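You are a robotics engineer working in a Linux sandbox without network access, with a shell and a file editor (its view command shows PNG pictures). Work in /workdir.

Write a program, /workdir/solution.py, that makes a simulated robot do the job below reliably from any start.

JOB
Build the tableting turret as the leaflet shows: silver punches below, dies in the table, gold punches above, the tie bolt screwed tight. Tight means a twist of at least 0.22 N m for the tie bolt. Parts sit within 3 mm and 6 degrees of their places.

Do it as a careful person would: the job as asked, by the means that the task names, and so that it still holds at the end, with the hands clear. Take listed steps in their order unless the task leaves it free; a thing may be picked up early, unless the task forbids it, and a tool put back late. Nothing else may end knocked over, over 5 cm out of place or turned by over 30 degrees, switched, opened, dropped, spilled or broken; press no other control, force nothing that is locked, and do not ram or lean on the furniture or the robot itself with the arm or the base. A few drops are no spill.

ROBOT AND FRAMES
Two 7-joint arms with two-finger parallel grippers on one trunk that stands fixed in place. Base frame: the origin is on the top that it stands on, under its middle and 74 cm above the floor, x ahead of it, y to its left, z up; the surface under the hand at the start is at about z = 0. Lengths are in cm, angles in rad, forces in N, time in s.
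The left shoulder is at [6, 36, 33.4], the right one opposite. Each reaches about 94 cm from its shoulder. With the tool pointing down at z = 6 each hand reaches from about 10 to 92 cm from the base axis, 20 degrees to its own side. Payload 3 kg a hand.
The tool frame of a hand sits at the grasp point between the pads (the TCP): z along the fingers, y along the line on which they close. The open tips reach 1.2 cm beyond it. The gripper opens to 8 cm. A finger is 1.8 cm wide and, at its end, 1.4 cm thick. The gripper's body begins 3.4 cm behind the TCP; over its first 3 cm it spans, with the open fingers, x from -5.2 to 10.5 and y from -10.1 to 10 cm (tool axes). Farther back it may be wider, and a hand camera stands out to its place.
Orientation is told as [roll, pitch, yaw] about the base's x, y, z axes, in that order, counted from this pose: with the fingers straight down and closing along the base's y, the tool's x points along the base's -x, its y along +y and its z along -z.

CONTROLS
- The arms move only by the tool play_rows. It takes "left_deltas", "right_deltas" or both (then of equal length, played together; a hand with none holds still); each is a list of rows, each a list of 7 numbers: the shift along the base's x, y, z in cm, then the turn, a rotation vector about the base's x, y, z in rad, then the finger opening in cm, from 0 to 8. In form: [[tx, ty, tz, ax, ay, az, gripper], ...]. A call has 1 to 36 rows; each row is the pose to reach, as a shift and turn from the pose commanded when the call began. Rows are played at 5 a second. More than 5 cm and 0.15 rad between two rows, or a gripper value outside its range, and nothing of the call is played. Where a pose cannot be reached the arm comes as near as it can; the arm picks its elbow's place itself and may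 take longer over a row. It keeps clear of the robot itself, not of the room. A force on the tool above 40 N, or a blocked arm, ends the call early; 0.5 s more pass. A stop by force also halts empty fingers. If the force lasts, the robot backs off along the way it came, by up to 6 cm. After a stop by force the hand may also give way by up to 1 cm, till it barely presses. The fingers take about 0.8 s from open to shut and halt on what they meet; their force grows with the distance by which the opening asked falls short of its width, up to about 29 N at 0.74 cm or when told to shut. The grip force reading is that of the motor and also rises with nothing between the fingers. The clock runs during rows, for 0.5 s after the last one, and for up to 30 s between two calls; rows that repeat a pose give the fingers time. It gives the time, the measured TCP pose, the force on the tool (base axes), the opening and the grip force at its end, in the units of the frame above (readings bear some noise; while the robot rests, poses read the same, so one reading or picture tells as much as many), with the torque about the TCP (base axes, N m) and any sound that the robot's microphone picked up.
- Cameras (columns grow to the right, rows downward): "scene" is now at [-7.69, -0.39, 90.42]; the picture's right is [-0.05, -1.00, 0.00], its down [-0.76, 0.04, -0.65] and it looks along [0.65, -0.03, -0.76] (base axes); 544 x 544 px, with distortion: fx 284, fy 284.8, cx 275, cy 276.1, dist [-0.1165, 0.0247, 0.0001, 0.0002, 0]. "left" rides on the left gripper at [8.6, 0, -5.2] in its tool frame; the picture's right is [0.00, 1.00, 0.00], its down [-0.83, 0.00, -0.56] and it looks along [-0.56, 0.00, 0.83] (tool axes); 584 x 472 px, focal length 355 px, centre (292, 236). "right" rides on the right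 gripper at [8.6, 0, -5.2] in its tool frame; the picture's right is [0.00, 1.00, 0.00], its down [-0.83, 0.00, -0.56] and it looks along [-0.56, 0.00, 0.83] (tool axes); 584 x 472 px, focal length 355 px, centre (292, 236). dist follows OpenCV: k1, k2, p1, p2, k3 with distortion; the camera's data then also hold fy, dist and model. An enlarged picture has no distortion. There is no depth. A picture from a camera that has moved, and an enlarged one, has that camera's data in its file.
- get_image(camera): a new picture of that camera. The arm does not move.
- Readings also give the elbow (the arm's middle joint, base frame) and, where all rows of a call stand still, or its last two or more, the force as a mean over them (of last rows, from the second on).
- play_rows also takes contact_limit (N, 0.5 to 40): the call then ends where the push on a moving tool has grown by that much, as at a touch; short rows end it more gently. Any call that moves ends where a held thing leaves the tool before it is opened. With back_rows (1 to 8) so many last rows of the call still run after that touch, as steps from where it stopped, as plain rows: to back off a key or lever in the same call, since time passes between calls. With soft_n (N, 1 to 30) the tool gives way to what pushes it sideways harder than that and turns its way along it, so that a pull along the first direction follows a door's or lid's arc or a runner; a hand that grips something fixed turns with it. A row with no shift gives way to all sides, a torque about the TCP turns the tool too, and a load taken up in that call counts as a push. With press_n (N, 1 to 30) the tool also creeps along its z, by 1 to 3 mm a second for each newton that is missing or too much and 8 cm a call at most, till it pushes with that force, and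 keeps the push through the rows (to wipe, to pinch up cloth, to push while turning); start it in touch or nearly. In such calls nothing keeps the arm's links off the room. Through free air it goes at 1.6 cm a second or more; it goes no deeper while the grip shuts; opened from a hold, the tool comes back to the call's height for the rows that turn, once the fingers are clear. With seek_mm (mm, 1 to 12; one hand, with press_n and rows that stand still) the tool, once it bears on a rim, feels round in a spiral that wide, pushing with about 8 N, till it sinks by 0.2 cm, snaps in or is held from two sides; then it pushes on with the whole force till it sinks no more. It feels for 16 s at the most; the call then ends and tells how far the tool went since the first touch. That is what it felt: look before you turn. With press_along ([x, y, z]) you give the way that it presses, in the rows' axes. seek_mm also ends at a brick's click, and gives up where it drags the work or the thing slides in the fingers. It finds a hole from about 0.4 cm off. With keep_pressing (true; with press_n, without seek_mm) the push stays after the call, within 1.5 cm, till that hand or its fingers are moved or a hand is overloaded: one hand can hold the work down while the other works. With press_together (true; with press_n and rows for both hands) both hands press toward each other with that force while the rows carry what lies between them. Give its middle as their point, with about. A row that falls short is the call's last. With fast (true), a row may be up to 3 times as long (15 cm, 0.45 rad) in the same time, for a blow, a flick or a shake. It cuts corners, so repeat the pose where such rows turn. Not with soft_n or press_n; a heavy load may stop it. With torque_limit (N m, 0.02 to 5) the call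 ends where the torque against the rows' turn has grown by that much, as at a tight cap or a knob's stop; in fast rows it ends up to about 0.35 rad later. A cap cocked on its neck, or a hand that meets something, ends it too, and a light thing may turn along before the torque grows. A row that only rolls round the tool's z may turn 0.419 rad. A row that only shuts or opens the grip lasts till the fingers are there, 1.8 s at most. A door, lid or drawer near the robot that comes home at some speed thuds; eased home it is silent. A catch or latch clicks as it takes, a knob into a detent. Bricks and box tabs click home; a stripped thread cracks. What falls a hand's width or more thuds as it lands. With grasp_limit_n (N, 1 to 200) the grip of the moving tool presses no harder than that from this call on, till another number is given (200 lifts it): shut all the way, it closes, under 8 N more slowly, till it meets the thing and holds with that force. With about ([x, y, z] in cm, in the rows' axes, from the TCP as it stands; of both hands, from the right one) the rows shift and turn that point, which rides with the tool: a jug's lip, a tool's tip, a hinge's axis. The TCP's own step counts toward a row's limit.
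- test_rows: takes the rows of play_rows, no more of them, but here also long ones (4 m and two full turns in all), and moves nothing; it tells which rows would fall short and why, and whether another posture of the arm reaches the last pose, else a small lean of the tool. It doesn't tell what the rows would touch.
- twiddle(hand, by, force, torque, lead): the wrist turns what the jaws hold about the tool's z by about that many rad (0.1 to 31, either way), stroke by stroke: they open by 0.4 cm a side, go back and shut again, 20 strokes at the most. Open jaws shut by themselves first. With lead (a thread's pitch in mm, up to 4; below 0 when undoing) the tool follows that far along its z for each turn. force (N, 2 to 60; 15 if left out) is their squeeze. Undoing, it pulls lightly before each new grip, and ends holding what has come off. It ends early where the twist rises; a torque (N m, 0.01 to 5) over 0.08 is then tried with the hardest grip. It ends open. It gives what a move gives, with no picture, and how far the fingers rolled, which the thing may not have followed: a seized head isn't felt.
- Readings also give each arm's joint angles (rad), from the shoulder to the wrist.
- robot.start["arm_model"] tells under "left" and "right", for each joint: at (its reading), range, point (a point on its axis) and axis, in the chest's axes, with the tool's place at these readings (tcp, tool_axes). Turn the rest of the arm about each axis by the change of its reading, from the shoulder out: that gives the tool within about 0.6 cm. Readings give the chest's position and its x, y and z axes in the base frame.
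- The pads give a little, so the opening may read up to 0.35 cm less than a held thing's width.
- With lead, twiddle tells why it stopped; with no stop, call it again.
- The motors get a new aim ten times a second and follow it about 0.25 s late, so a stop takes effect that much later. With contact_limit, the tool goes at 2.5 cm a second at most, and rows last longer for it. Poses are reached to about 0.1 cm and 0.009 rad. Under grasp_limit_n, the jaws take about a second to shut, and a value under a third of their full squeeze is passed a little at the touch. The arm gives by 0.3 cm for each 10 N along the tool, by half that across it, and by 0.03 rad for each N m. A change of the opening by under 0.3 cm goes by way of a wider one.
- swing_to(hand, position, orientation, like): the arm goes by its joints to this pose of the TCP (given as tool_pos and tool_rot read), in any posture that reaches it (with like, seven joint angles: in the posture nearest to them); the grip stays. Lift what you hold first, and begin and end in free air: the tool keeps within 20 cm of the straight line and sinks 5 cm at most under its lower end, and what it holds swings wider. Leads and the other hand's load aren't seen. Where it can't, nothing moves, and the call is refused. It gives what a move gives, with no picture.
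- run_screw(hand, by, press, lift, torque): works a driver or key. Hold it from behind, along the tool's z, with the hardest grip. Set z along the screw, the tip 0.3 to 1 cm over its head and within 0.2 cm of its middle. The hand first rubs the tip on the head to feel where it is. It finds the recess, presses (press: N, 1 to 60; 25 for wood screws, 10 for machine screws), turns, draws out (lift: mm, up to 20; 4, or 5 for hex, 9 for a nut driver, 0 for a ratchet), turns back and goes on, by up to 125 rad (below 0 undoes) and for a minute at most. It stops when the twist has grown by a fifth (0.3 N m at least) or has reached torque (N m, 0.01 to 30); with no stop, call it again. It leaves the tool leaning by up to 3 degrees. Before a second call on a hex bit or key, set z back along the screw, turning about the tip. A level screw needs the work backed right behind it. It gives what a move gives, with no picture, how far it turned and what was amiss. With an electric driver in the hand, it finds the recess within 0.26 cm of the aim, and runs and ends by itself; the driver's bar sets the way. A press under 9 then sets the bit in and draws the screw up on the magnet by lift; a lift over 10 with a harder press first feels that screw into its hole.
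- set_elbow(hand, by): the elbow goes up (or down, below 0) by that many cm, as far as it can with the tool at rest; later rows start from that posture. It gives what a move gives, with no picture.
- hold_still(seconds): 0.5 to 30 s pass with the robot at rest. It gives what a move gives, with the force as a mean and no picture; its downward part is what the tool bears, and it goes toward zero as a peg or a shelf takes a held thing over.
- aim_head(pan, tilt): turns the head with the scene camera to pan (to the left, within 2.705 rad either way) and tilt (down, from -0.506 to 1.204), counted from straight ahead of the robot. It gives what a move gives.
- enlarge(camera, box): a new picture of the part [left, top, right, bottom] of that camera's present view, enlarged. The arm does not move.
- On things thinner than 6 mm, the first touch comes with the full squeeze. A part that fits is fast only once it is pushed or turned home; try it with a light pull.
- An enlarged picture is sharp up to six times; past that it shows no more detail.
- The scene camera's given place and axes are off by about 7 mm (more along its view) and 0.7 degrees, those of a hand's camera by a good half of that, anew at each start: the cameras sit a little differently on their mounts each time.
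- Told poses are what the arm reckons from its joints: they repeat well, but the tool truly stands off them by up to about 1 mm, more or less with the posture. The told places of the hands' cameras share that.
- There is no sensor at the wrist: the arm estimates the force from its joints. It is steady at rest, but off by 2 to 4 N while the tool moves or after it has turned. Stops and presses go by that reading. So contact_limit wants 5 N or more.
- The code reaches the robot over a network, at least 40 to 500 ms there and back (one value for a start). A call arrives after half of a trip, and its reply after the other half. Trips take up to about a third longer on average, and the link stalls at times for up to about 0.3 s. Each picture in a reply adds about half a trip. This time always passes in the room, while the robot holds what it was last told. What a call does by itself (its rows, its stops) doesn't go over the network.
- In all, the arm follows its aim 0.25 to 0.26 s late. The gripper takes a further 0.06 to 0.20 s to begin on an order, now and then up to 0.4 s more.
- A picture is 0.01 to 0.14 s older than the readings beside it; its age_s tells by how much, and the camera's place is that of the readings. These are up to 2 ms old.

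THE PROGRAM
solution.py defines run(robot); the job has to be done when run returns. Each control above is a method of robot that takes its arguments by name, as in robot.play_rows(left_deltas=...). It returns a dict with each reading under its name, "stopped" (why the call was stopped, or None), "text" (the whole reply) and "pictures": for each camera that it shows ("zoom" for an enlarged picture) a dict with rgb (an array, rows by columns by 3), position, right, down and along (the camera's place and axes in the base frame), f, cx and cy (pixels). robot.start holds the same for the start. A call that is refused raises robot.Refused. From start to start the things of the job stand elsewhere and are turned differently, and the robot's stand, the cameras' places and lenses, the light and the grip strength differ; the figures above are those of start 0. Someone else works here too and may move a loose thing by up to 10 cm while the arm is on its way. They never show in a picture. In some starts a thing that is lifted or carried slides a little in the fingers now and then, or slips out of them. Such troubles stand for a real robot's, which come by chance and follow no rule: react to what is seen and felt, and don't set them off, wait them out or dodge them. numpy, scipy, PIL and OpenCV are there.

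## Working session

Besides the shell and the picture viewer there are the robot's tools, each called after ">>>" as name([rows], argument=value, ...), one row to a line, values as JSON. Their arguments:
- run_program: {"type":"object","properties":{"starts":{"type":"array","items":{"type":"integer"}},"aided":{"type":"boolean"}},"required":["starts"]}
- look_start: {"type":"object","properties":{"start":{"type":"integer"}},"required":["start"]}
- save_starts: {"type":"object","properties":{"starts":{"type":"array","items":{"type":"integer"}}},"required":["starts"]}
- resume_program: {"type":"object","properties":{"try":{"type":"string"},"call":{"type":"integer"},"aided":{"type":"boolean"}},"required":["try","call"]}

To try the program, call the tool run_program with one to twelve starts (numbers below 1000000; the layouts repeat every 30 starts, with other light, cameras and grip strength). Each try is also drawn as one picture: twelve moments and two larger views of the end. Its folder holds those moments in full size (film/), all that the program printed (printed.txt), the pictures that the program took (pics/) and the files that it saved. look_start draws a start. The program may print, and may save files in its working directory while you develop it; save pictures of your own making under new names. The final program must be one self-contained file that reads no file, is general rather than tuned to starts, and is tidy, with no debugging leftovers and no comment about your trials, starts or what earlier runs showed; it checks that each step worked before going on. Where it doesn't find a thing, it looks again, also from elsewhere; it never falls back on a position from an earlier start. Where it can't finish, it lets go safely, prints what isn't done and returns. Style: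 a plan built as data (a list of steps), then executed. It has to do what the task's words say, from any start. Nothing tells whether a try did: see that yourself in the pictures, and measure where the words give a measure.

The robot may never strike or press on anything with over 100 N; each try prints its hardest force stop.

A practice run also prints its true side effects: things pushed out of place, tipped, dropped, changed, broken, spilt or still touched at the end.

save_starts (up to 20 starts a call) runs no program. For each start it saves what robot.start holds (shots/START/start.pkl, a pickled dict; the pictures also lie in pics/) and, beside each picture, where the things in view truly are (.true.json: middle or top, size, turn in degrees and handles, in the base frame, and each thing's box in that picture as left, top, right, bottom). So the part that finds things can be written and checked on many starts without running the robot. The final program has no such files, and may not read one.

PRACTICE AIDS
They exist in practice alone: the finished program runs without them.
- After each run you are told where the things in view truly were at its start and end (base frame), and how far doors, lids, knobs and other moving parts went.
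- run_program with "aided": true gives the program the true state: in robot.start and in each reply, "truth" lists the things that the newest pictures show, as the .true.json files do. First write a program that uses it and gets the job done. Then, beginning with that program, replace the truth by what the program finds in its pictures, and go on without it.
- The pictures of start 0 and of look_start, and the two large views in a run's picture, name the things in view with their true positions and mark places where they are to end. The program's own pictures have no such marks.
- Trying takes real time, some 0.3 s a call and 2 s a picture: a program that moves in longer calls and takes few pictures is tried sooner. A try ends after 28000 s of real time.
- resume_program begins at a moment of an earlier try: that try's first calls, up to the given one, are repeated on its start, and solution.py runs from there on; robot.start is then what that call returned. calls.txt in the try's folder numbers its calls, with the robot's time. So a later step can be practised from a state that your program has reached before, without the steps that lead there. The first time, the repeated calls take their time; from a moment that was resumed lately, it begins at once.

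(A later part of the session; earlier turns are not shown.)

```bash
cd /workdir; ls runs/042_start105 runs/042_start105/film; ls runs/042_start105/pics | grep png | tr '\n' ' '; echo; sed -n '150,215p' runs/042_start105/calls.txt | cut -c1-200; cat my/st.py
```

```text
runs/042_start105:
calls.txt
film
film.png
pics
printed.txt
solution.py

runs/042_start105/film:
00_0s.png
01_42s.png
02_86s.png
03_138s.png
04_180s.png
05_225s.png
06_413s.png
07_516s.png
08_640s.png
09_796s.png
10_1099s.png
11_1228s.png
000_left.png 000_right.png 000_scene.png 006_left.png 009_left.png 013_left.png 019_right.png 023_right.png 025_right.png 028_right.png 030_right.png 033_right.png 035_right.png 039_left.png 042_left.png 044_left.png 047_left.png 049_left.png 051_left.png 055_left.png 066_left.png 069_left.png 077_left.png 084_left.png 087_left.png 095_left.png 102_left.png 107_right.png 116_right.png 119_right.png 122_right.png 125_right.png 127_right.png 130_right.png 133_right.png 135_right.png 137_right.png 139_right.png 142_right.png 144_right.png 146_right.png 149_right.png 152_right.png 158_right.png 165_right.png 168_right.png 178_right.png 184_right.png 186_right.png 194_right.png 197_left.png 203_right.png 206_right.png 208_right.png 212_right.png 220_right.png 222_right.png 224_right.png 227_right.png 229_right.png 232_right.png 234_right.png 236_right.png 238_right.png 241_right.png 243_right.png 246_right.png 249_left.png 251_left.png 253_left.png 258_right.png 260_right.png 262_right.png 265_right.png 270_left.png 272_left.png 275_left.png 277_left.png 279_left.png 281_left.png 283_left.png 286_left.png 290_right.png 292_right.png 294_right.png 297_right.png 300_right.png 304_left.png 306_left.png 308_left.png 312_right.png 314_right.png 317_left.png 319_left.png 321_left.png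 324_left.png 326_left.png 328_left.png 330_left.png 332_left.png 334_left.png 337_left.png 340_right.png 342_right.png 345_right.png 348_right.png 351_right.png 354_left.png 357_right.png 359_right.png 363_left.png 365_left.png 367_left.png 369_left.png 371_left.png 373_left.png 375_left.png 377_left.png 379_left.png 382_left.png 386_right.png 388_right.png 390_right.png 393_right.png 396_right.png 399_left.png 402_right.png 404_right.png 408_left.png 410_left.png 412_left.png 414_left.png 416_left.png 418_left.png 420_left.png 422_left.png 424_left.png 427_left.png 431_right.png 433_right.png 435_right.png 438_right.png 441_right.png 444_left.png 446_left.png 448_left.png 452_right.png 455_right.png 458_left.png 460_left.png 462_left.png 464_left.png 466_left.png 468_left.png 470_left.png 472_left.png 474_left.png 477_left.png 480_right.png 483_right.png 485_right.png 488_right.png 491_right.png 494_left.png 497_right.png 499_right.png 502_left.png 504_left.png 506_left.png 509_left.png 511_left.png 
150 485.0 s play_rows
151 486.4 s play_rows
152 488.0 s play_rows
153 488.4 s get_image
154 494.4 s swing_to
155 494.7 s get_image
156 496.8 s play_rows
157 499.2 s play_rows
158 500.8 s play_rows
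159 502.2 s play_rows
160 504.8 s swing_to
161 507.3 s swing_to
162 509.5 s swing_to
163 509.9 s get_image
164 515.6 s swing_to
165 515.9 s get_image
166 519.6 s play_rows
167 522.8 s play_rows
168 525.2 s play_rows
169 526.8 s play_rows
170 528.5 s play_rows
171 528.8 s get_image
172 532.5 s swing_to
173 536.2 s swing_to
174 536.6 s get_image
175 541.1 s swing_to
176 541.4 s get_image
177 545.1 s swing_to
178 546.3 s swing_to
179 546.7 s get_image
180 548.5 s play_rows
181 550.9 s play_rows
182 552.5 s play_rows
183 553.9 s play_rows
184 555.7 s swing_to
185 557.3 s play_rows
186 559.5 s swing_to
187 559.8 s get_image
188 564.7 s swing_to
189 565.0 s get_image
190 571.5 s swing_to
191 571.8 s get_image
192 576.1 s swing_to
193 576.4 s get_image
194 580.5 s swing_to
195 580.7 s get_image
196 585.2 s swing_to
197 588.6 s swing_to
198 589.0 s get_image
199 591.6 s swing_to
200 591.9 s get_image
201 596.1 s swing_to
202 596.4 s get_image
203 600.8 s swing_to
204 601.2 s get_image
205 607.1 s swing_to
206 607.4 s get_image
207 612.8 s swing_to
208 613.1 s get_image
209 616.1 s swing_to
210 618.1 s swing_to
211 618.4 s get_image
212 622.4 s swing_to
213 626.8 s swing_to
214 627.1 s get_image
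215 630.6 s swing_to
exec(open('/workdir/my/load.py').read()); exec(open('/workdir/my/spy.py').read())
class Null:
    start={'time':0}; Refused=KeyError
Spy(Null())
import re
def states(run): return {n:b for n,b in pickle.load(open(f'/workdir/runs/{run}/states.pkl','rb')).items()}
def patched(j):
    for a in j.arms: a.__dict__.setdefault('shunned',[])
    return j
def state_after(S,n): return patched(restore(S[min(k for k in S if k>=n)])[0])
def state_before(S,n): return patched(restore(S[max(k for k in S if k<=n)])[0])
def lines(run,pat): return [(int(l[1:].split()[0]),l) for l in open(f'/workdir/runs/{run}/debug.txt') if re.search(pat,l)]
def raw(t,pics,others):
    sc,sh=np.array([support(p,t,others) for p in pics]).T
    return sc@sh/max(sh.sum(),1e-6),sh
def redo(j,thing,pics,at):
    j.scene.close_ups=lambda p,c=2:pics
    if thing not in j.scene.lost: j.scene.lost.append(thing)
    return j.scene.examine(thing,Thing(thing.kind,pose(np.array(at)-thing.kind.height/2*Z)))
def fin(R): return {a.name[0]:{int(i):int(np.isfinite(c[i]).sum()) for i in np.flatnonzero(np.isfinite(c).any(1))} for a,(c,_) in R.items()}
def hname(h): return (r2(h.tool[2,3],1),round(np.degrees(np.arctan2(-h.tool[0,2],-h.tool[2,2]))))
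def rawpic(run,n,j,opening):
    f=glob.glob(f'/workdir/runs/{run}/pics/{n:03d}_*.png')[0]; d=json.load(open(f[:-3]+'json')); d['rgb']=cv2.imread(f)[...,::-1]
    p=Picture(d,j.arms['right' in f].lens,opening); p.n=n; return p
def flipped(rod): return replace(rod,pose=rod.pose@pose(rod.kind.height*Z)@turn(np.pi*X))
def lying_cases(only=None):
    i=0
    for run,j,over,cases in Loader(open('/workdir/my/lying.pkl','rb')).load():
        ids=range(i,i+len(cases)); i+=len(cases)
        if only is not None and not set(ids)&set(only): continue
        patched(j); PP={p.n:p for p in logpics(run,over+[n for _,ns in cases for n in ns])}; j.things+=[t for t,_ in cases]
        for k,(t,ns) in zip(ids,cases):
            if only is None or k in only: yield k,j,t,[PP[n] for n in ns],[PP[n] for n in over]
    if only is None or i in only:
        j=state_before(states('037_start92'),51); t=min(j.scene.all(LOWER),key=lambda t:-t.middle[1]); t.place=None
        t.pose=pose((73.6,-11.85,0))@turn(.25*Z)@lying(LOWER)
        yield i,j,t,[rawpic('036_start92',n,j,3) for n in (78,81)],[]
```

```bash
cd /workdir; grep -n -i -E "stop|left the tool" runs/042_start107/calls.txt | cut -c1-220; ls runs/042_start107/pics | grep png | tr '\n' ' '; cat src/f_grasp.py
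```

```text
000_left.png 000_right.png 000_scene.png 006_left.png 008_left.png 013_left.png 019_right.png 021_right.png 024_right.png 026_right.png 029_right.png 031_right.png 035_right.png 039_left.png 042_left.png 044_left.png 047_left.png 049_left.png 053_left.png 056_left.png 063_left.png 070_left.png 073_left.png 081_left.png 088_left.png 091_left.png 099_left.png 106_left.png 108_left.png 117_left.png 124_left.png 126_left.png 129_left.png 132_left.png 140_left.png 149_left.png 152_left.png 154_left.png 157_left.png 164_left.png 171_left.png 174_left.png 182_left.png 188_left.png 191_left.png 201_left.png 207_left.png 212_left.png 218_left.png 223_left.png 226_left.png 235_left.png 240_left.png 242_left.png 250_left.png 255_left.png 257_left.png 265_left.png 267_left.png 269_left.png 279_left.png 285_left.png 287_left.png 294_left.png 300_left.png 302_left.png 310_left.png 316_left.png 318_left.png 325_left.png 330_left.png 333_left.png 341_left.png 347_left.png 349_left.png 356_left.png 358_left.png 361_left.png 369_left.png 374_left.png 376_left.png 384_left.png 389_left.png 391_left.png 401_left.png 406_left.png 408_left.png 415_left.png 420_left.png 423_left.png 433_left.png 435_left.png 438_left.png 445_left.png 447_left.png 449_left.png 459_left.png 464_left.png 466_left.png 474_left.png 479_left.png 481_left.png 490_left.png 495_left.png 497_left.png 504_left.png 510_left.png 512_left.png 520_left.png 525_left.png 527_left.png 534_left.png 540_left.png 542_left.png 544_left.png 546_left.png 554_left.png 559_left.png 563_left.png # ---------------------------------------------------------------- choosing a grasp

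SPINS = np.array([turn(angle * Z) for angle in around(24)])
STAND_OFF = 7.0             # from this far back the hand's camera has the grasp point in its middle
HOVER = 3.0                 # a held part waits this far above its hole
PLAY = 1.4                  # the fingers open this much wider than what they close on


@dataclass(eq=False)
class Hold:
    """A way to hold a part."""
    tool: np.ndarray            # the tool's pose in the part's frame
    width: float
    cost: float = 0.0
    short: float = 0.0          # held so, the part has to be let go this far above its seat
    wide: float = 0.0           # the widest section that the fingers pass on their way
    hanging: bool = False       # bears the part only while that hangs straight down

    @property
    def opening(self):
        return max(self.width, self.wide) + PLAY


def holds(floor, width, degrees, cost=0.0, **more):
    """Holds across a round section, the fingers above the height floor, at these tilts of the tool."""
    return [Hold(pose((floor + 1.2 * np.cos(t) + 0.9 * abs(np.sin(t))) * Z) @ turn(t * Y) @ DOWN,
                 width, cost + 1.3 * abs(t), **more) for t in np.radians(degrees)]


def side_holds(height, width, past, degrees, cost=0.0, **more):
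    """Holds from the side at this height, the fingers reaching so far past the part's axis."""
    return [Hold(pose((1.2 * np.sin(t) + np.sign(t) * (0.9 * abs(np.cos(t)) - past), 0, height)) @ turn(t * Y) @ DOWN,
                 width, cost + 0.5 * abs(np.cos(t)), **more) for t in np.radians(degrees)]


def shank_holds(heights, width, past):
    """Holds by which a rod that lies in a tight spot may still be got at."""
    return [hold for height in heights for hold in side_holds(height, width, past, ACROSS, 3 + 0.3 * abs(height - 7))]


def face_hold(radius):
    """A hold on the two faces of a die that lies on its side, this far from its axis."""
    return Hold(pose((radius, 0, DIE.height / 2), np.transpose([-Y, Z, -X])), DIE.height, 5.0)


TILTS = (0, 15, 30, 45, -15, -30)
ACROSS = (60, 75, 90, 105, 120, -60, -75, -90, -105, -120)
HOLDS = {
    BASE: holds(9.6, 3.0, TILTS + (55,)) + side_holds(11.3, 3.0, 0.7, (45, 60, 75), 2.0),
    TABLE: holds(4.3, 3.0, TILTS + (55,)) + side_holds(6.5, 3.0, 0.7, (30, 37, 45, 55), 2.0),
    GUIDE: holds(2.4, 3.0, TILTS + (55,)) + side_holds(4.0, 3.0, 0.7, (30, 37, 45, 55), 2.0),
    DIE: holds(1.2, 3.0, TILTS, short=1.2) + holds(0.3, 3.0, TILTS + (52,))
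    + side_holds(1.7, 3.0, 1.2, (45, 55), 1.0) + side_holds(2.0, 3.0, 0.7, (30, 37, 45, 55), 2.0)
    + side_holds(1.1, 3.0, 1.0, (75, 90, 105), 4.0) + [face_hold(radius) for radius in (0.2, 1.0)],
    LOWER: holds(11.1, 1.1, TILTS, hanging=True) + side_holds(8.6, 1.9, 0.7, (45, 60, 75, 90, -45, -60), 1.5)
    + shank_holds((3, 6, 9), 1.9, 0.55),
    UPPER: holds(10.1, 1.9, (0,), wide=2.5, hanging=True) + holds(11.8, 2.5, TILTS, 0.3, hanging=True)
    + side_holds(10.3, 1.9, 0.7, (60, 75, 90, -60, -75), 1.5, wide=2.5, short=2.0)
    + shank_holds((4.5, 7.5, 10.5), 1.9, 0.55),
    BOLT: holds(11.7, 3.5, TILTS) + side_holds(12.8, 3.5, 1.35, (45, -45) + ACROSS)
    + side_holds(9.6, 0.8, 1.1, (75, 90, 105, 120, -75, -90, -105, -120), 1.0, short=3.0)
    + side_holds(13.3, 3.5, 0.8, (30, 45, 60, -45), 3.0) + shank_holds((1.5, 3, 4.5, 7), 0.8, 0.4),
}


def rate_holds(arm, choices, places, lifted, things):
    """What it costs to take or leave a part at a place, for each hold and each spin about the part's axis.

    The postures are those before the grasp, at it and with the part in the lifted pose.
    """
    tools = np.array([place @ SPINS @ hold.tool for hold, place in zip(choices, places)])
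    tops = np.array([lifted @ SPINS @ hold.tool for hold in choices])
    paths = np.stack([tools @ pose(-back * Z) for back in (STAND_OFF, 4, 2, 0)] + [(tools + tops) / 2, tops], axis=2)
    near = [thing for thing in things if thing.distance(paths[:, 0, 4, :3, 3]).min() < 35]
    room = np.zeros(tools.shape[:2])
    for hold, path, row in zip(choices, paths, room):
        balls = hand_balls(hold.opening)
        row[:] = hand_room(path[:, 3], balls, [])
        for stops in ([3], slice(None)):
            if (row > 0).any():
                row[row > 0] = hand_room(path[row > 0][:, stops], balls, near).min(1)
    costs, postures = np.full(room.shape, np.inf), np.zeros(room.shape + (3, 7))
    costs[room > 0], postures[room > 0] = arm.rate(paths[room > 0][:, (0, 3, 5)], things)
    return costs + tightness(room, 0.6), postures


def lift_of(thing, things):
    """How far a part has to rise to come well clear of what it sits in."""
    heights = np.arange(0, 12, 0.1)
    column = thing.pose[:3, 3] + heights[:, None] * Z
    inside = np.any([other.distance(column) < 0 for other in things if other.kind in (*PLATES, *STOCK)], axis=0)
    return max(HOVER, 1.5 + heights[inside].max(initial=0))


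def rate_taking(arm, thing, things):
    choices = HOLDS[thing.kind]
    lifted = pose(lift_of(thing, things) * Z) @ thing.pose
    costs, postures = rate_holds(arm, choices, [thing.pose] * len(choices), lifted, things)
    return costs + [[np.inf if hold.hanging and not thing.upright else hold.cost] for hold in choices], postures


def possible(ratings):
    return any(np.isfinite(costs).any() for costs, _ in ratings.values())


def rate_leaving(arm, choices, place, things):
    places = [pose(min(hold.short, place.depth) * Z) @ place.pose for hold in choices]
    return rate_holds(arm, choices, places, pose((place.depth + HOVER) * Z) @ place.pose, things)


@dataclass
class Grasp:
    cost: float
    arm: Arm
    hold: Hold
    posture: np.ndarray


def cheapest_grasp(choices, ratings):
    """The best of the holds and spins that were rated for each arm, or None if there is none."""
    grasps = []
    for arm, (costs, postures) in ratings.items():
        costs = costs + arm.effort(postures[:, :, 0])
        index, spin = np.unravel_index(costs.argmin(), costs.shape)
        hold = replace(choices[index], tool=SPINS[spin] @ choices[index].tool)
        grasps.append(Grasp(costs[index, spin], arm, hold, postures[index, spin, 0]))
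    return min((grasp for grasp in grasps if np.isfinite(grasp.cost)), key=lambda grasp: grasp.cost, default=None)


def carrying_grasp(kind, takings, leavings, keyed):
    """The cheapest grasp with which one arm can take a part and leave it; a keyed part fits by quarter turns."""
    misfit = np.where(keyed * (np.subtract.outer(*[np.arange(len(SPINS))] * 2) % (len(SPINS) // 4)), np.inf, 0)
    ratings = {}
    for arm, (take, before) in takings.items():
        leave, after = leavings[arm]
        carry = 0.12 * norm((before[:, :, None, 2] - after[:, None, :, 2]) * JOINT_WEIGHTS, axis=-1)
        ratings[arm] = take + (carry + misfit + leave[:, None]).min(2), before
    return cheapest_grasp(HOLDS[kind], ratings)
```

View /workdir/runs/042_start105/film.png

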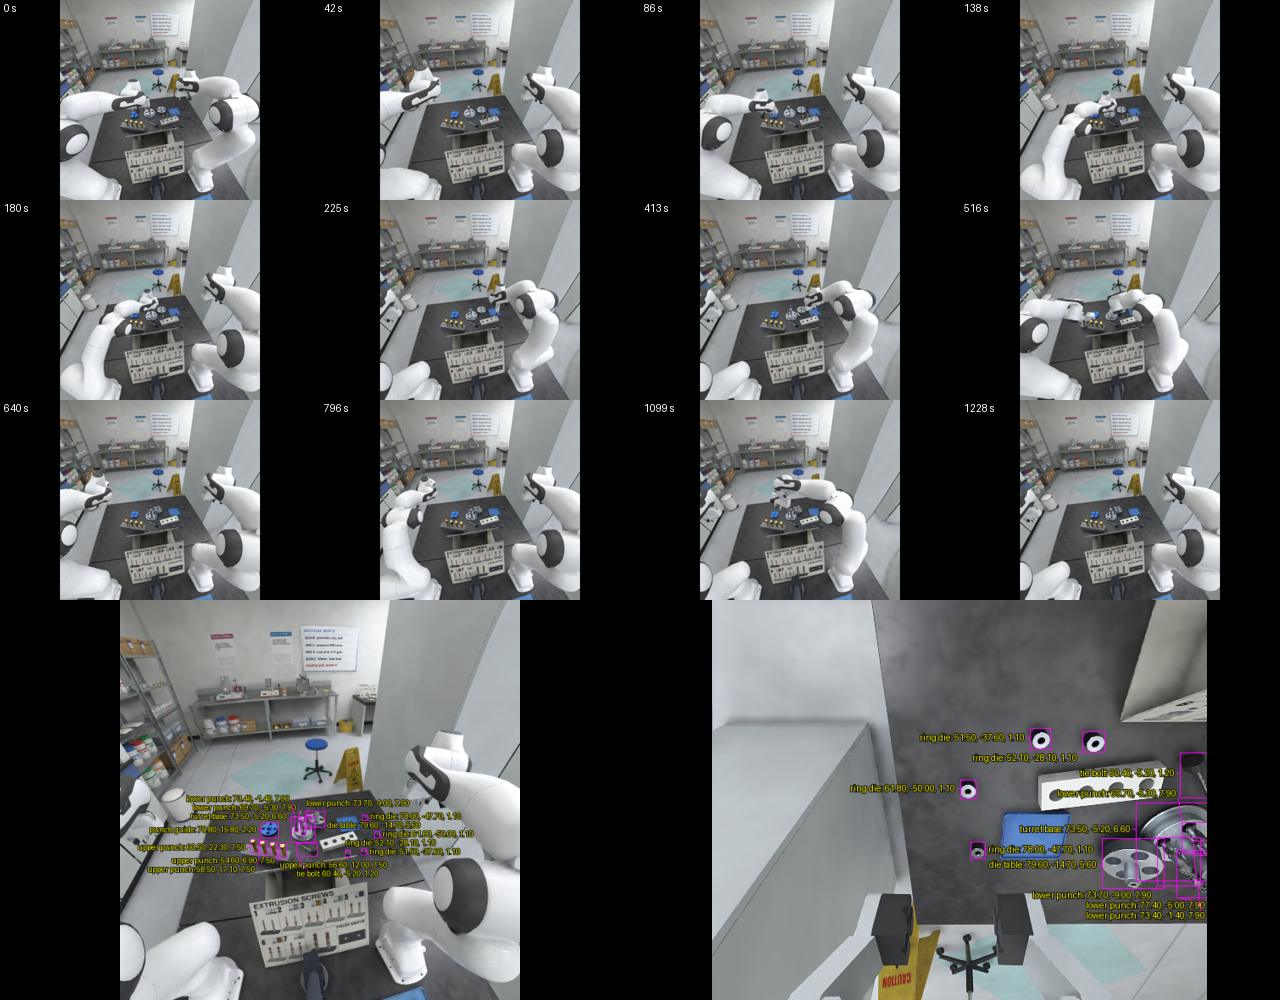

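```bash
cd /workdir; cat my/mont.py my/raw.py my/load.py my/spy.py; python - <<'E'
import cv2,numpy as np,glob
def sheet(run,ns,out,cols=3,s=0.8):
    ims=[]
    for n in ns:
        f=glob.glob(f'runs/{run}/pics/{n:03d}_*.png')[0]; im=cv2.resize(cv2.imread(f),None,fx=s,fy=s,interpolation=cv2.INTER_AREA)
        cv2.putText(im,str(n),(5,20),0,0.7,(0,255,255),2); ims.append(im)
    while len(ims)%cols: ims.append(0*ims[0])
    cv2.imwrite(out,np.vstack([np.hstack(ims[i:i+cols]) for i in range(0,len(ims),cols)]))
sheet('042_start105',[212,220,222,224,227,229],'my/m.png')
sheet('042_start107',[257,265,267,269,279,285,287,294,300,302,310,316,318,325,330,333,341,347,349,356],'my/m2.png',5,0.55)
E
```

```text
import sys
from PIL import Image, ImageDraw
def mont(files,out,cols=3,scale=1.0):
    ims=[Image.open(f).convert('RGB') for f in files]
    ims=[i.resize((int(i.width*scale),int(i.height*scale)),Image.LANCZOS) for i in ims]
    w=max(i.width for i in ims);h=max(i.height for i in ims)
    rows=(len(ims)+cols-1)//cols
    M=Image.new('RGB',(w*cols,h*rows))
    for k,(i,f) in enumerate(zip(ims,files)):
        ImageDraw.Draw(i).text((3,3),f.split('/')[-1],fill='red')
        M.paste(i,(w*(k%cols),h*(k//cols)))
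    M.save(out)
if __name__=='__main__':
    mont(sys.argv[4:],sys.argv[1],int(sys.argv[2]),float(sys.argv[3]))
# raw.py run n,n,n [scale]
import sys,glob,cv2,numpy as np
ims=[];s=float(sys.argv[3]) if len(sys.argv)>3 else .75
for n in sys.argv[2].split(','):
    f=glob.glob(f'/workdir/runs/{sys.argv[1]}/pics/{int(n):03d}_*.png')[0]
    ims.append(cv2.putText(cv2.resize(cv2.imread(f),None,fx=s,fy=s,interpolation=cv2.INTER_AREA),f.split('/')[-1],(3,16),0,.6,(0,255,255),2))
c=2 if len(ims) in (2,4) else 3
while len(ims)%c: ims.append(ims[0]*0)
cv2.imwrite('/workdir/my/m.png',np.vstack([np.hstack(ims[i:i+c]) for i in range(0,len(ims),c)]))
import glob,pickle,time,sys
exec(''.join(open(f).read() for f in sorted(glob.glob('/workdir/src/*.py'))))
def draw(pic,things,others=(),col=(255,0,0),im=None,s=1):
    if im is None: im=cv2.resize(pic.rgb.clip(0,255).astype(np.uint8),None,fx=s,fy=s,interpolation=cv2.INTER_CUBIC)
    for t in things:
        for u,v in pic.project(visible_edges(pic,t,others)[0]): cv2.circle(im,(int(((u+.5)*s-.5)*8),int(((v+.5)*s-.5)*8)),4,col,-1,cv2.LINE_AA,3)
    return im
def sheet(ims,cols=3,out='/workdir/my/m.png'):
    h=max(i.shape[0] for i in ims);w=max(i.shape[1] for i in ims);M=np.zeros((h*((len(ims)+cols-1)//cols),w*cols,3),np.uint8)
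    for k,i in enumerate(ims): M[h*(k//cols):h*(k//cols)+i.shape[0],w*(k%cols):w*(k%cols)+i.shape[1]]=i
    cv2.imwrite(out,M[...,::-1])
S0=pickle.load(open('/workdir/shots/1/start.pkl','rb'))
def toolof(st,h): return pose(st[h+'_tool_pos'],Rotation.from_euler('xyz',st[h+'_tool_rot']).as_matrix())@DOWN
def mklens(): return {h:Lens(S0['pictures'][h],toolof(S0,h)) for h in('left','right')}
KN={k.name:k for k in (BASE,TABLE,GUIDE,LOWER,UPPER,DIE,BOLT)}
import os,json
np.set_printoptions(linewidth=200,suppress=True)
if os.path.exists('/workdir/my/m.png'): os.remove('/workdir/my/m.png')
def picfiles(run): return sorted([f for f in glob.glob(run+'/pics/*.png') if '/000_' not in f],key=lambda f:int(f.split('/')[-1].split('_')[0]))
def logpics(run,only=None):
    D=pickle.load(open(f'/workdir/runs/{run}/log.pkl','rb'));st=D['start'];L={h:Lens(S0['pictures'][h] if 'pictures' not in st or h not in st['pictures'] else st['pictures'][h],toolof(st if h in st.get('pictures',{}) else S0,h)) for h in('left','right')};P=[]
    for i,(k,a,r) in enumerate(D['log']):
        if k=="get_image" and only and i+1 not in only: continue
        if k=="get_image" and a["camera"] in L:
            p=Picture(r['pictures'][a['camera']],L[a['camera']],st[a['camera']+'_width']);p.n=i+1;p.truth=r.get('truth');P.append(p)
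        elif isinstance(r,dict) and 'left_width' in r: st=r
    import re,ast
    c=re.findall(r'calibrated \d+ (.*)',open(f'/workdir/runs/{run}/debug.txt').read())
    if c:
        for h,e in zip(L,ast.literal_eval(c[-1])): L[h].error=np.array(e)/[1,1,1,100,100,100,100]
    return P
def crop(p,point,half=9,size=380,things=()):
    c=p.project(np.array([point],float))[0];r=half*p.f/norm(p.eye-point);s=size/2/r
    im=cv2.warpAffine(p.rgb.clip(0,255).astype(np.uint8),np.array([[s,0,size/2-s*c[0]],[0,s,size/2-s*c[1]]]),(size,size),flags=cv2.INTER_CUBIC)
    for t in things:
        for u,v in (p.project(visible_edges(p,t,())[0])-c)*s+size/2: cv2.circle(im,(int(u*8),int(v*8)),6,(255,0,0),-1,cv2.LINE_AA,3)
    return cv2.putText(im,str(getattr(p,'n','')),(3,16),0,.6,(255,255,0),2)
def seeing(P,point): return sorted([p for p in P if p.sample(p.free,np.array([point],float))[0]],key=lambda p:norm(p.eye-point))
import pickle,time,traceback
KN={k.name:k for k in (BASE,TABLE,GUIDE,LOWER,UPPER,DIE,BOLT)}
def r2(v,n=2): return np.round(v,n).tolist()
SPY=None; OFFLINE='S0' in globals(); OUT=None if OFFLINE else open('debug.txt','w',1)
def DEBUG(*a): print(f'[{SPY.n} {SPY.st["time"]:.0f}s cpu{time.process_time():.0f}]',*a,file=OUT)
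class Spy:
    def __init__(s,r):
        global SPY; SPY=s
        s.r=r; s.start=r.start; s.Refused=r.Refused; s.truth=r.start.get('truth'); s.log=[]; s.n=0; s.st=r.start
    def __getattr__(s,k):
        def f(**a):
            s.n+=1
            try: r=getattr(s.r,k)(**a)
            except s.Refused as e:
                s.log.append((k,a,str(e))); raise
            if r.get('truth') is not None and k=='get_image': s.truth=r['truth']
            s.log.append((k,a,r if k=='get_image' else {x:v for x,v in r.items() if x!='pictures'}))
            if 'time' in r and k!='get_image':
                s.st=r
                ex=[l[:150] for l in r['text'].split('\n') if l and not l.startswith(('left_','right_','time','chest','head pan','left joints','right joints')) and 'as much as was asked' not in l]
                if ex: DEBUG('    #',k,ex)
            return r
        return f
    def true(s,thing,truth=None):
        c=[t for t in truth or s.truth or [] if t['name']==thing.kind.name]
        if not c: return None
        t=min(c,key=lambda t:norm(t['centre']-thing.middle))
        return 'off',r2(thing.middle-t['centre']),'tilt',t['tilt'],*(['yaw',round(np.degrees(wrap(heading(thing.pose)-np.radians(t['yaw']),QUARTER)),1)] if thing.kind.period else [])
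    def save(s):
        if not OFFLINE: pickle.dump(dict(start=s.start,log=s.log),open('log.pkl','wb')); pickle.dump(STATES,open('states.pkl','wb'))
import io,zlib,base64
class Keeper(pickle.Pickler):
    def persistent_id(s,o):
        if isinstance(o,Spy): return 'SPY'
        if isinstance(o,Kind): return [k for k,v in globals().items() if v is o][0]
        if isinstance(o,type) and globals().get(o.__name__) is o and o is not Rotation: return o.__name__
class Loader(pickle.Unpickler):
    def persistent_load(s,k): return globals()[k]
STATES={}
def keep(job,step):
    f=io.BytesIO(); Keeper(f).dump((job,step.what)); STATES.setdefault(SPY.n,zlib.compress(f.getvalue())); return ''
def DEBUG_STEP(job,step,done):
    if step not in done: DEBUG("STEP",step.what,keep(job,step))
def restore(b): return Loader(io.BytesIO(zlib.decompress(b))).load()
```

View /workdir/my/m.png

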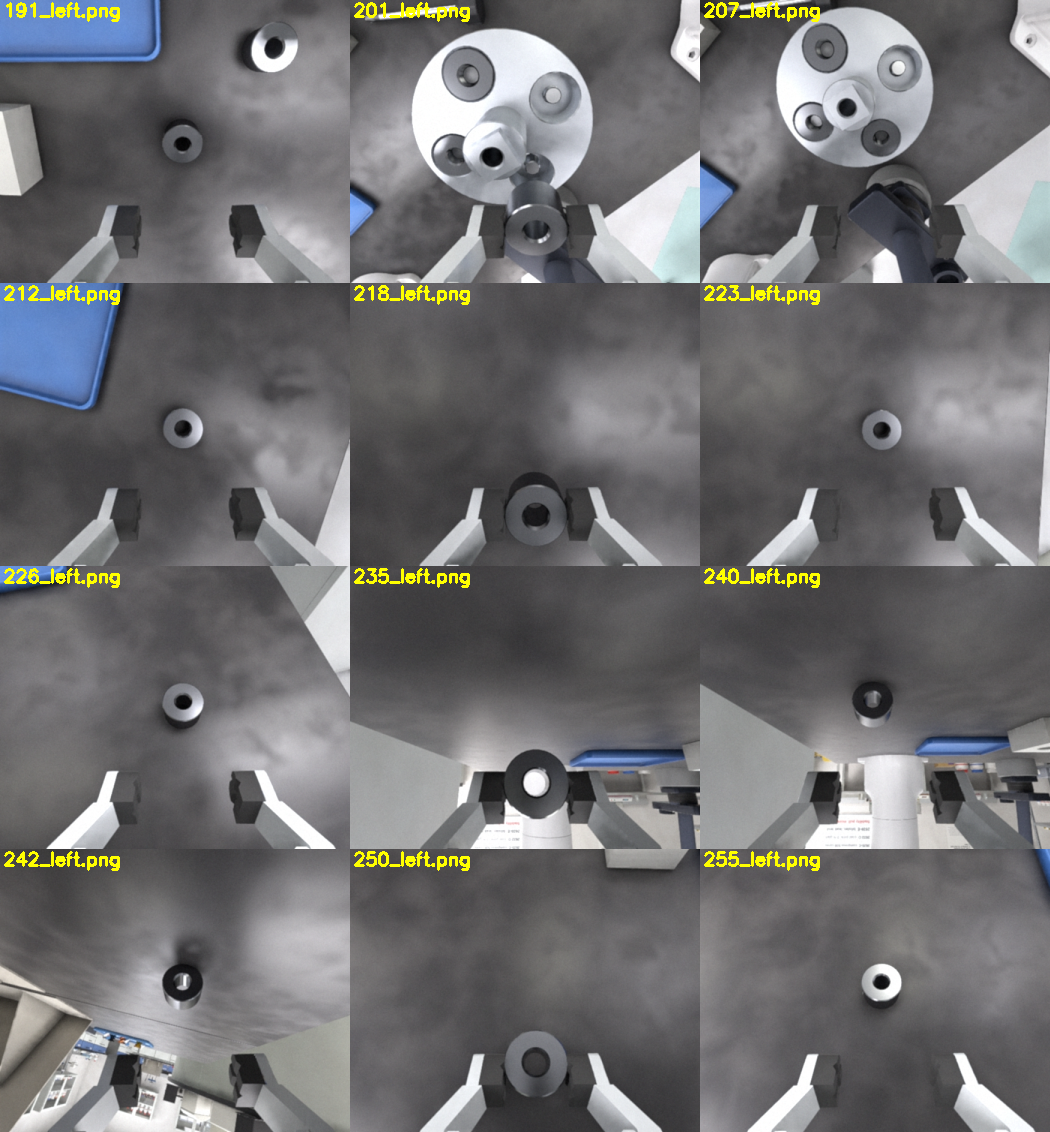

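View /workdir/my/m2.png

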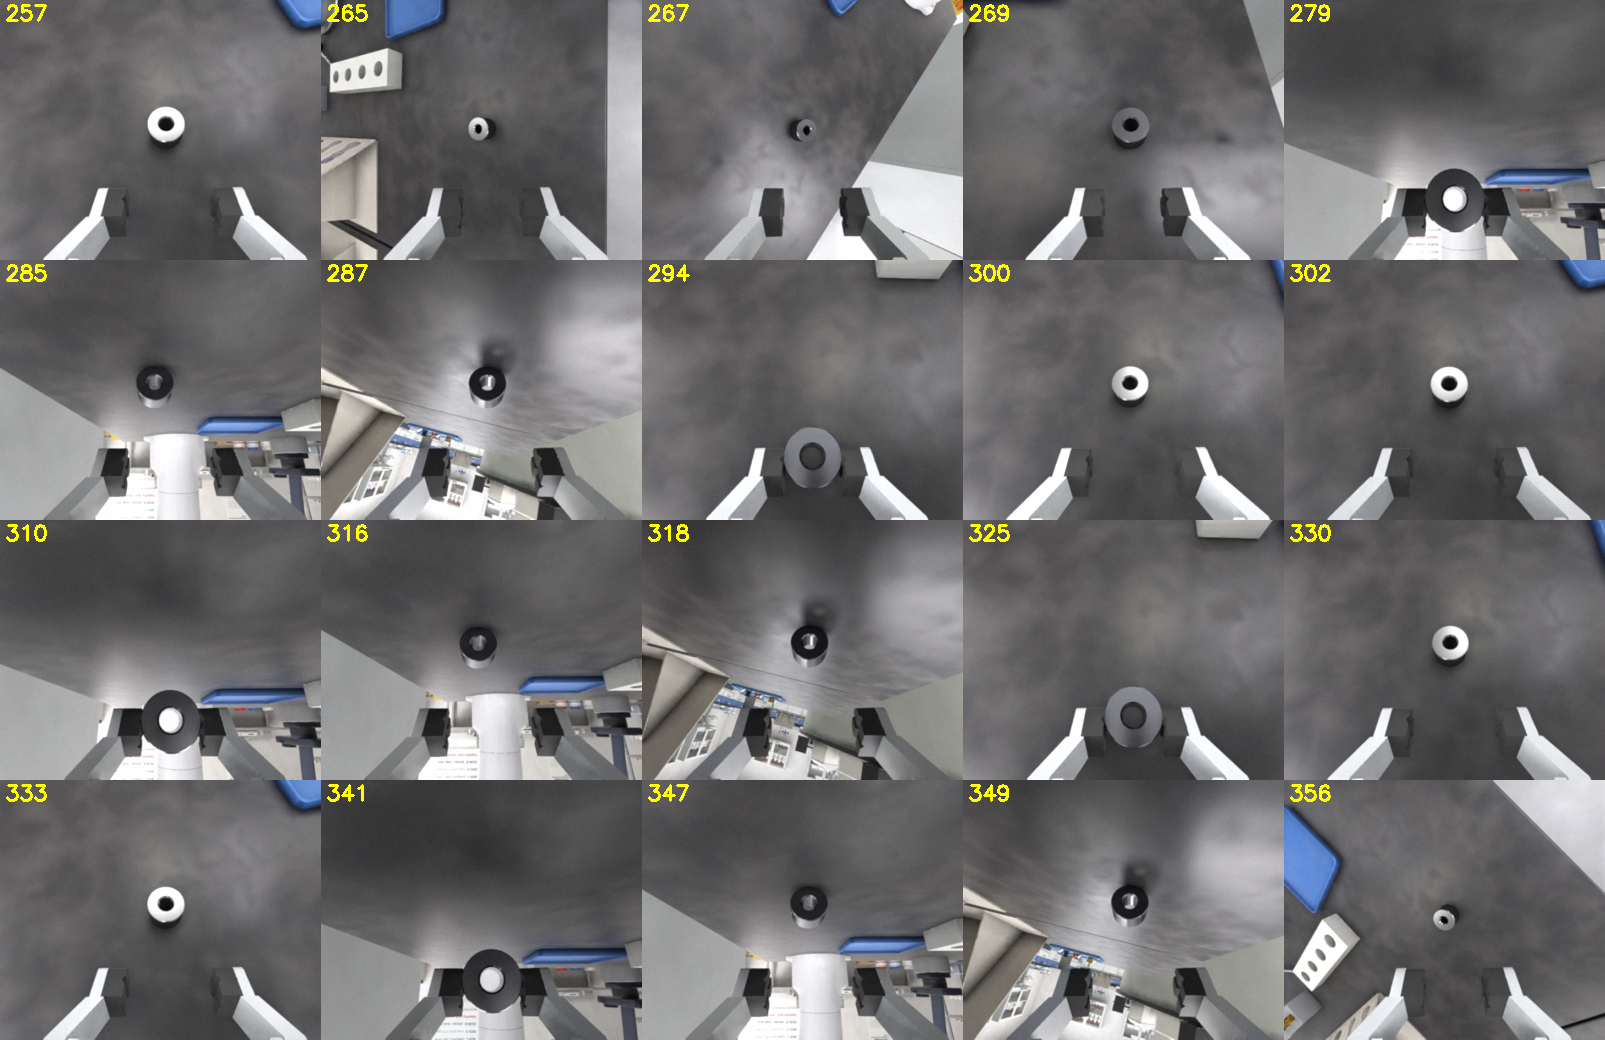

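```bash
cd /workdir; sed -n '195,260p' runs/042_start107/calls.txt | tr '\n' ';'; echo; python - <<'E'
import json,glob
for f in sorted(glob.glob('runs/042_start107/pics/*.json')):
    n=int(f.split('/')[-1][:3])
    if 180<n<400:
        d=json.load(open(f)); print(f.split('/')[-1],[round(x,1) for x in d['position']],[round(x,2) for x in d['along']])
E
python my/raw.py 042_start107 191,201,207,212,218,223,226,235,240,242,250,255 0.6; cat my/mock.py | head -120; cat my/rehearse.py; ls runs | grep -E "start(17|47|77|107|15|45|75|105)$"
```

```text
195 470.3 s play_rows;196 471.8 s play_rows;197 480.9 s swing_to;198 483.8 s swing_to;199 486.1 s swing_to;200 486.5 s get_image;201 488.9 s play_rows;202 492.0 s play_rows;203 493.5 s play_rows;204 495.2 s play_rows;205 495.6 s get_image;206 503.1 s swing_to;207 503.5 s get_image;208 505.4 s play_rows;209 508.2 s play_rows;210 510.2 s play_rows;211 511.7 s play_rows;212 516.1 s swing_to;213 518.7 s swing_to;214 519.2 s get_image;215 521.4 s play_rows;216 524.3 s play_rows;217 525.8 s play_rows;218 527.5 s play_rows;219 527.9 s get_image;220 532.6 s swing_to;221 533.1 s get_image;222 535.0 s play_rows;223 537.6 s play_rows;224 539.3 s play_rows;225 540.8 s play_rows;226 542.3 s play_rows;227 545.1 s swing_to;228 545.5 s get_image;229 549.2 s swing_to;230 549.6 s get_image;231 564.8 s swing_to;232 565.1 s get_image;233 567.0 s play_rows;234 569.5 s play_rows;235 571.2 s play_rows;236 572.7 s play_rows;237 582.3 s swing_to;238 585.1 s swing_to;239 588.0 s swing_to;240 589.5 s swing_to;241 589.9 s get_image;242 592.0 s play_rows;243 595.1 s play_rows;244 596.6 s play_rows;245 598.3 s play_rows;246 598.8 s get_image;247 606.1 s swing_to;248 606.5 s get_image;249 608.5 s play_rows;250 611.3 s play_rows;251 613.0 s play_rows;252 614.5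 s play_rows;253 619.0 s swing_to;254 621.6 s swing_to;255 622.0 s get_image;256 624.3 s play_rows;257 627.1 s play_rows;258 628.5 s play_rows;259 630.2 s play_rows;260 630.6 s get_image;
182_left.json [23.0, 1.0, 26.1] [-0.39, -0.41, -0.83]
188_left.json [23.2, 1.0, 29.1] [-0.4, -0.4, -0.83]
191_left.json [32.5, 33.9, 16.6] [0.33, 0.0, -0.95]
201_left.json [17.5, -12.9, 28.3] [-0.24, 0.23, -0.94]
207_left.json [16.2, -11.8, 31.1] [-0.24, 0.23, -0.94]
212_left.json [29.9, 39.3, 17.6] [0.07, 0.02, -1.0]
218_left.json [44.0, 40.0, 14.5] [0.07, -0.0, -1.0]
223_left.json [47.5, 40.0, 17.6] [0.07, -0.0, -1.0]
226_left.json [54.6, 38.4, 16.1] [-0.34, 0.09, -0.93]
235_left.json [59.9, 39.9, 4.6] [-0.94, 0.0, -0.35]
240_left.json [63.9, 39.9, 7.3] [-0.94, 0.0, -0.35]
242_left.json [34.1, 42.5, 7.2] [0.93, -0.12, -0.34]
250_left.json [49.0, 40.0, 15.0] [-0.0, -0.35, -0.94]
255_left.json [48.9, 45.9, 16.3] [0.0, -0.36, -0.93]
257_left.json [50.4, 45.5, 16.1] [-0.09, -0.34, -0.93]
265_left.json [49.0, 53.7, 22.7] [-0.0, -0.52, -0.85]
267_left.json [58.1, 30.7, 23.2] [-0.37, 0.37, -0.85]
269_left.json [54.7, 39.9, 16.1] [-0.36, 0.0, -0.93]
279_left.json [59.9, 40.0, 4.7] [-0.93, -0.0, -0.36]
285_left.json [63.9, 40.0, 7.4] [-0.93, -0.0, -0.36]
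287_left.json [34.0, 43.0, 7.1] [0.93, -0.13, -0.34]
294_left.json [48.9, 40.0, 15.1] [0.0, -0.36, -0.93]
300_left.json [48.9, 45.9, 16.4] [0.0, -0.36, -0.93]
302_left.json [50.3, 45.5, 16.1] [-0.09, -0.34, -0.93]
310_left.json [59.9, 40.0, 4.6] [-0.94, -0.0, -0.35]
316_left.json [64.0, 39.9, 7.3] [-0.94, 0.0, -0.35]
318_left.json [34.1, 42.8, 7.1] [0.93, -0.14, -0.34]
325_left.json [49.0, 40.0, 15.1] [-0.0, -0.35, -0.94]
330_left.json [49.0, 45.9, 16.4] [-0.0, -0.35, -0.94]
333_left.json [50.4, 45.5, 16.1] [-0.1, -0.34, -0.94]
341_left.json [59.9, 40.0, 4.6] [-0.94, -0.0, -0.35]
347_left.json [63.9, 40.0, 7.3] [-0.94, -0.0, -0.35]
349_left.json [34.0, 41.7, 7.2] [0.93, -0.11, -0.35]
356_left.json [49.2, 53.5, 22.8] [-0.0, -0.52, -0.85]
358_left.json [48.4, 26.8, 23.2] [-0.0, 0.53, -0.85]
361_left.json [49.6, 33.4, 16.1] [-0.0, 0.35, -0.94]
369_left.json [59.9, 40.0, 4.6] [-0.94, -0.0, -0.35]
374_left.json [63.9, 39.9, 7.3] [-0.93, -0.0, -0.35]
376_left.json [34.0, 40.6, 7.1] [0.94, -0.08, -0.34]
384_left.json [49.0, 40.0, 15.0] [-0.01, -0.35, -0.94]
389_left.json [48.9, 45.9, 16.4] [0.0, -0.36, -0.93]
391_left.json [54.7, 39.7, 16.1] [-0.35, -0.0, -0.94]
# kinematic stand-in for the robot: no physics, blank pictures
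class Mock:
    class Refused(Exception): pass
    def __init__(s,n):
        import json
        s.start=pickle.load(open(f'/workdir/shots/{n}/start.pkl','rb'))
        s.start['truth']=json.load(open(f'/workdir/shots/{n}/pics/000_scene.true.json'))['things']
        s.st={k:v for k,v in s.start.items() if k!='pictures'}; s.st['text']=''
        s.K={h:Kinematics(s.start['arm_model'][h],s.start['chest position']) for h in('left','right')}
        s.M={h:inv(toolof(s.st,h))@camera_pose(s.start['pictures'][h]) for h in s.K}; s.calls=0
    def put(s,h,T,q):
        s.st=dict(s.st); s.st[h+'_tool_pos']=T[:3,3].tolist(); s.st[h+'_tool_rot']=roll_pitch_yaw(T@DOWN); s.st[h+'_joint angles']=list(q); s.calls+=1; s.st['time']+=2; return s.st
    def swing_to(s,hand,position,orientation,like):
        T=pose(position,Rotation.from_euler('xyz',orientation).as_matrix())@DOWN
        assert np.allclose(T,s.K[hand].tool(np.array([like]))[0],atol=1e-3)
        return s.put(hand,T,like)
    def play_rows(s,left_deltas=None,right_deltas=None,**k):
        h,r=('left',left_deltas[-1]) if left_deltas else('right',right_deltas[-1]); T=toolof(s.st,h)
        T=pose(T[:3,3]+r[:3],(turn(r[3:6])@T)[:3,:3]); q=np.array(s.st[h+'_joint angles'])
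        q,ok=s.K[h].solve([T],s.K[h].swivel(q),q)
        if not ok[0]: print('MOCK: row out of reach',h,T[:3,3])
        s.put(h,T,q[0]); s.st[h+'_width']=r[6] if r[6]>0 else getattr(s,'shut',lambda h:0)(h); return s.st
    def get_image(s,camera):
        C=toolof(s.st,camera)@s.M[camera]; p=dict(s.start['pictures'][camera],position=C[:3,3],right=C[:3,0],down=C[:3,1],along=C[:3,2]); p['rgb']=p['rgb']*0
        return dict(pictures={camera:p},truth=s.start['truth'])
    def enlarge(s,camera,box): return dict(pictures={'zoom':s.get_image(camera)['pictures'][camera]},truth=s.start['truth'])
# runs the plan on the kinematic mock with perfect vision
exec(open('/workdir/my/load.py').read())
for f in('mock','spy'): exec(open(f'/workdir/my/{f}.py').read())
import re,ast
SV={}
for blk in re.split(r'\n(?=\d+ L)',open('/workdir/my/survey.txt').read()):
    SV[int(blk.split()[0])]={m[1]:ast.literal_eval(m[2]) for m in re.finditer(r'     ([a-z ]+) (\[\(.*\)\]) ',blk)}
def world(n):
    tr=SV[n];W=[]
    for k in (BASE,TABLE,GUIDE,DIE):
        W+=[Thing(k,pose([*c[:2],0.4*(k is DIE and c[2]>1.3)])@turn(np.radians(y)*Z)) for c,y,_ in tr[k.name]]
    while sum(t.kind is DIE for t in W)<4: W.append(Thing(DIE,pose((17.9,48.6,0))))
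    for k,rk in((LOWER,LOWER_RACK),(UPPER,UPPER_RACK)):
        c=np.array([t[0] for t in tr[k.name]]);d=c[3]-c[0];c=c.mean(0) if k is LOWER else c[2]
        r=Thing(rk,pose([*c[:2],0])@turn(np.arctan2(d[1],d[0])*Z));W+=[r]+[Thing(k,s.pose,s) for s in slots(r,k)]
    T=pose((49,-3,0))@turn(QUARTER*Z) if W[0].pose[0,3]>50 else pose((51,1,0))@turn(-QUARTER*Z)
    for f in glob.glob(f'/workdir/runs/*_start{n}/world.pkl'):
        w=dict(pickle.load(open(f,'rb')));T=w['leaflet'];W.append(Thing(TRAY,w['tray']))
    W+=[Thing(LEAFLET,T),Thing(BEHIND_LEAFLET,T)]
    c,y,t=tr['tie bolt'][0]
    W.append(Thing(BOLT,pose([*c[:2],0])@turn(np.radians(y-90)*Z)@(lying(BOLT) if t>40 else pose())))
    for f in glob.glob(f'/workdir/runs/*_start{n}/world.pkl'): W[-1].pose=w['tie bolt']
    return W
def go(n,mod=None):
    R=Spy(Mock(n))
    def survey(s):
        s.things+=world(n); b=s.all(BASE)[0].pose[0,3]; s.zone=area_round(np.array([76 if b>50 else 25,0]),np.array([36,60]))
        if mod: mod(s)
    Scene.survey=survey
    def find(s,t=None):
        if t is None: return
        a=min(s.arms,key=lambda a:a.tool[2,3]);k,p=apply(t.pose,[12.6*Z,1.5*Z]);g=a.tool[:3,3]+1.6*unit((a.tool[:3,3]-p)*[1,1,0])
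        t.pose=pose(k)@turn((np.arctan2(*(g-k)[1::-1])-np.arctan2(*(p-k)[1::-1]))*Z)@pose(-k)@t.pose
    Scene.find=find
    def conf(s,*a): return True
    Scene.confirm=Scene.confirm_host=Scene.confirm_grip=Scene.rests=conf
    def take(s,t,g,l,real=TAKE): R.r.shut=lambda h:g.hold.width; real(s,t,g,l)
    Job.take=take
    Mock.twiddle=lambda s,**k:dict(s.st,stopped='torque')
    run(R)
FAILED=[]
def route(s,g,real=Arm.route):
    r=real(s,g)
    if r is None: f=io.BytesIO(); Keeper(f).dump((s,g)); FAILED.append(zlib.compress(f.getvalue()))
    return r
Arm.route=route
TAKE=Job.take;TRIES=2
if sys.argv[0].endswith('rehearse.py'):
  for n in map(int,sys.argv[1:]):
    OUT=open(f'/tmp/reh{n}.txt','w',1); t=time.time(); print('==',n,end=' ')
    try: go(n)
    except (Exception,SystemExit): traceback.print_exc(-2); break
    L=open(f'/tmp/reh{n}.txt').read(); pickle.dump((STATES,FAILED),open(f'/tmp/reh{n}.pkl','wb')); STATES.clear(); FAILED.clear()
    print('   ',re.findall(r'drag .*',L),SPY.n,'calls',round(time.time()-t),'s',' '.join(f'{m[0][0]}{m[1][0]}{m[2][0].upper()}{m[4]}({float(m[3]):.1f})' for m in re.findall(r'take (\w+) (\w+) \[.*\] (\w+) cost (\S+) w \S+ tilt (\S+)',L)),flush=True)
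026_start47
030_start45
035_start75
035_start77
040_start45
042_start105
042_start107
```

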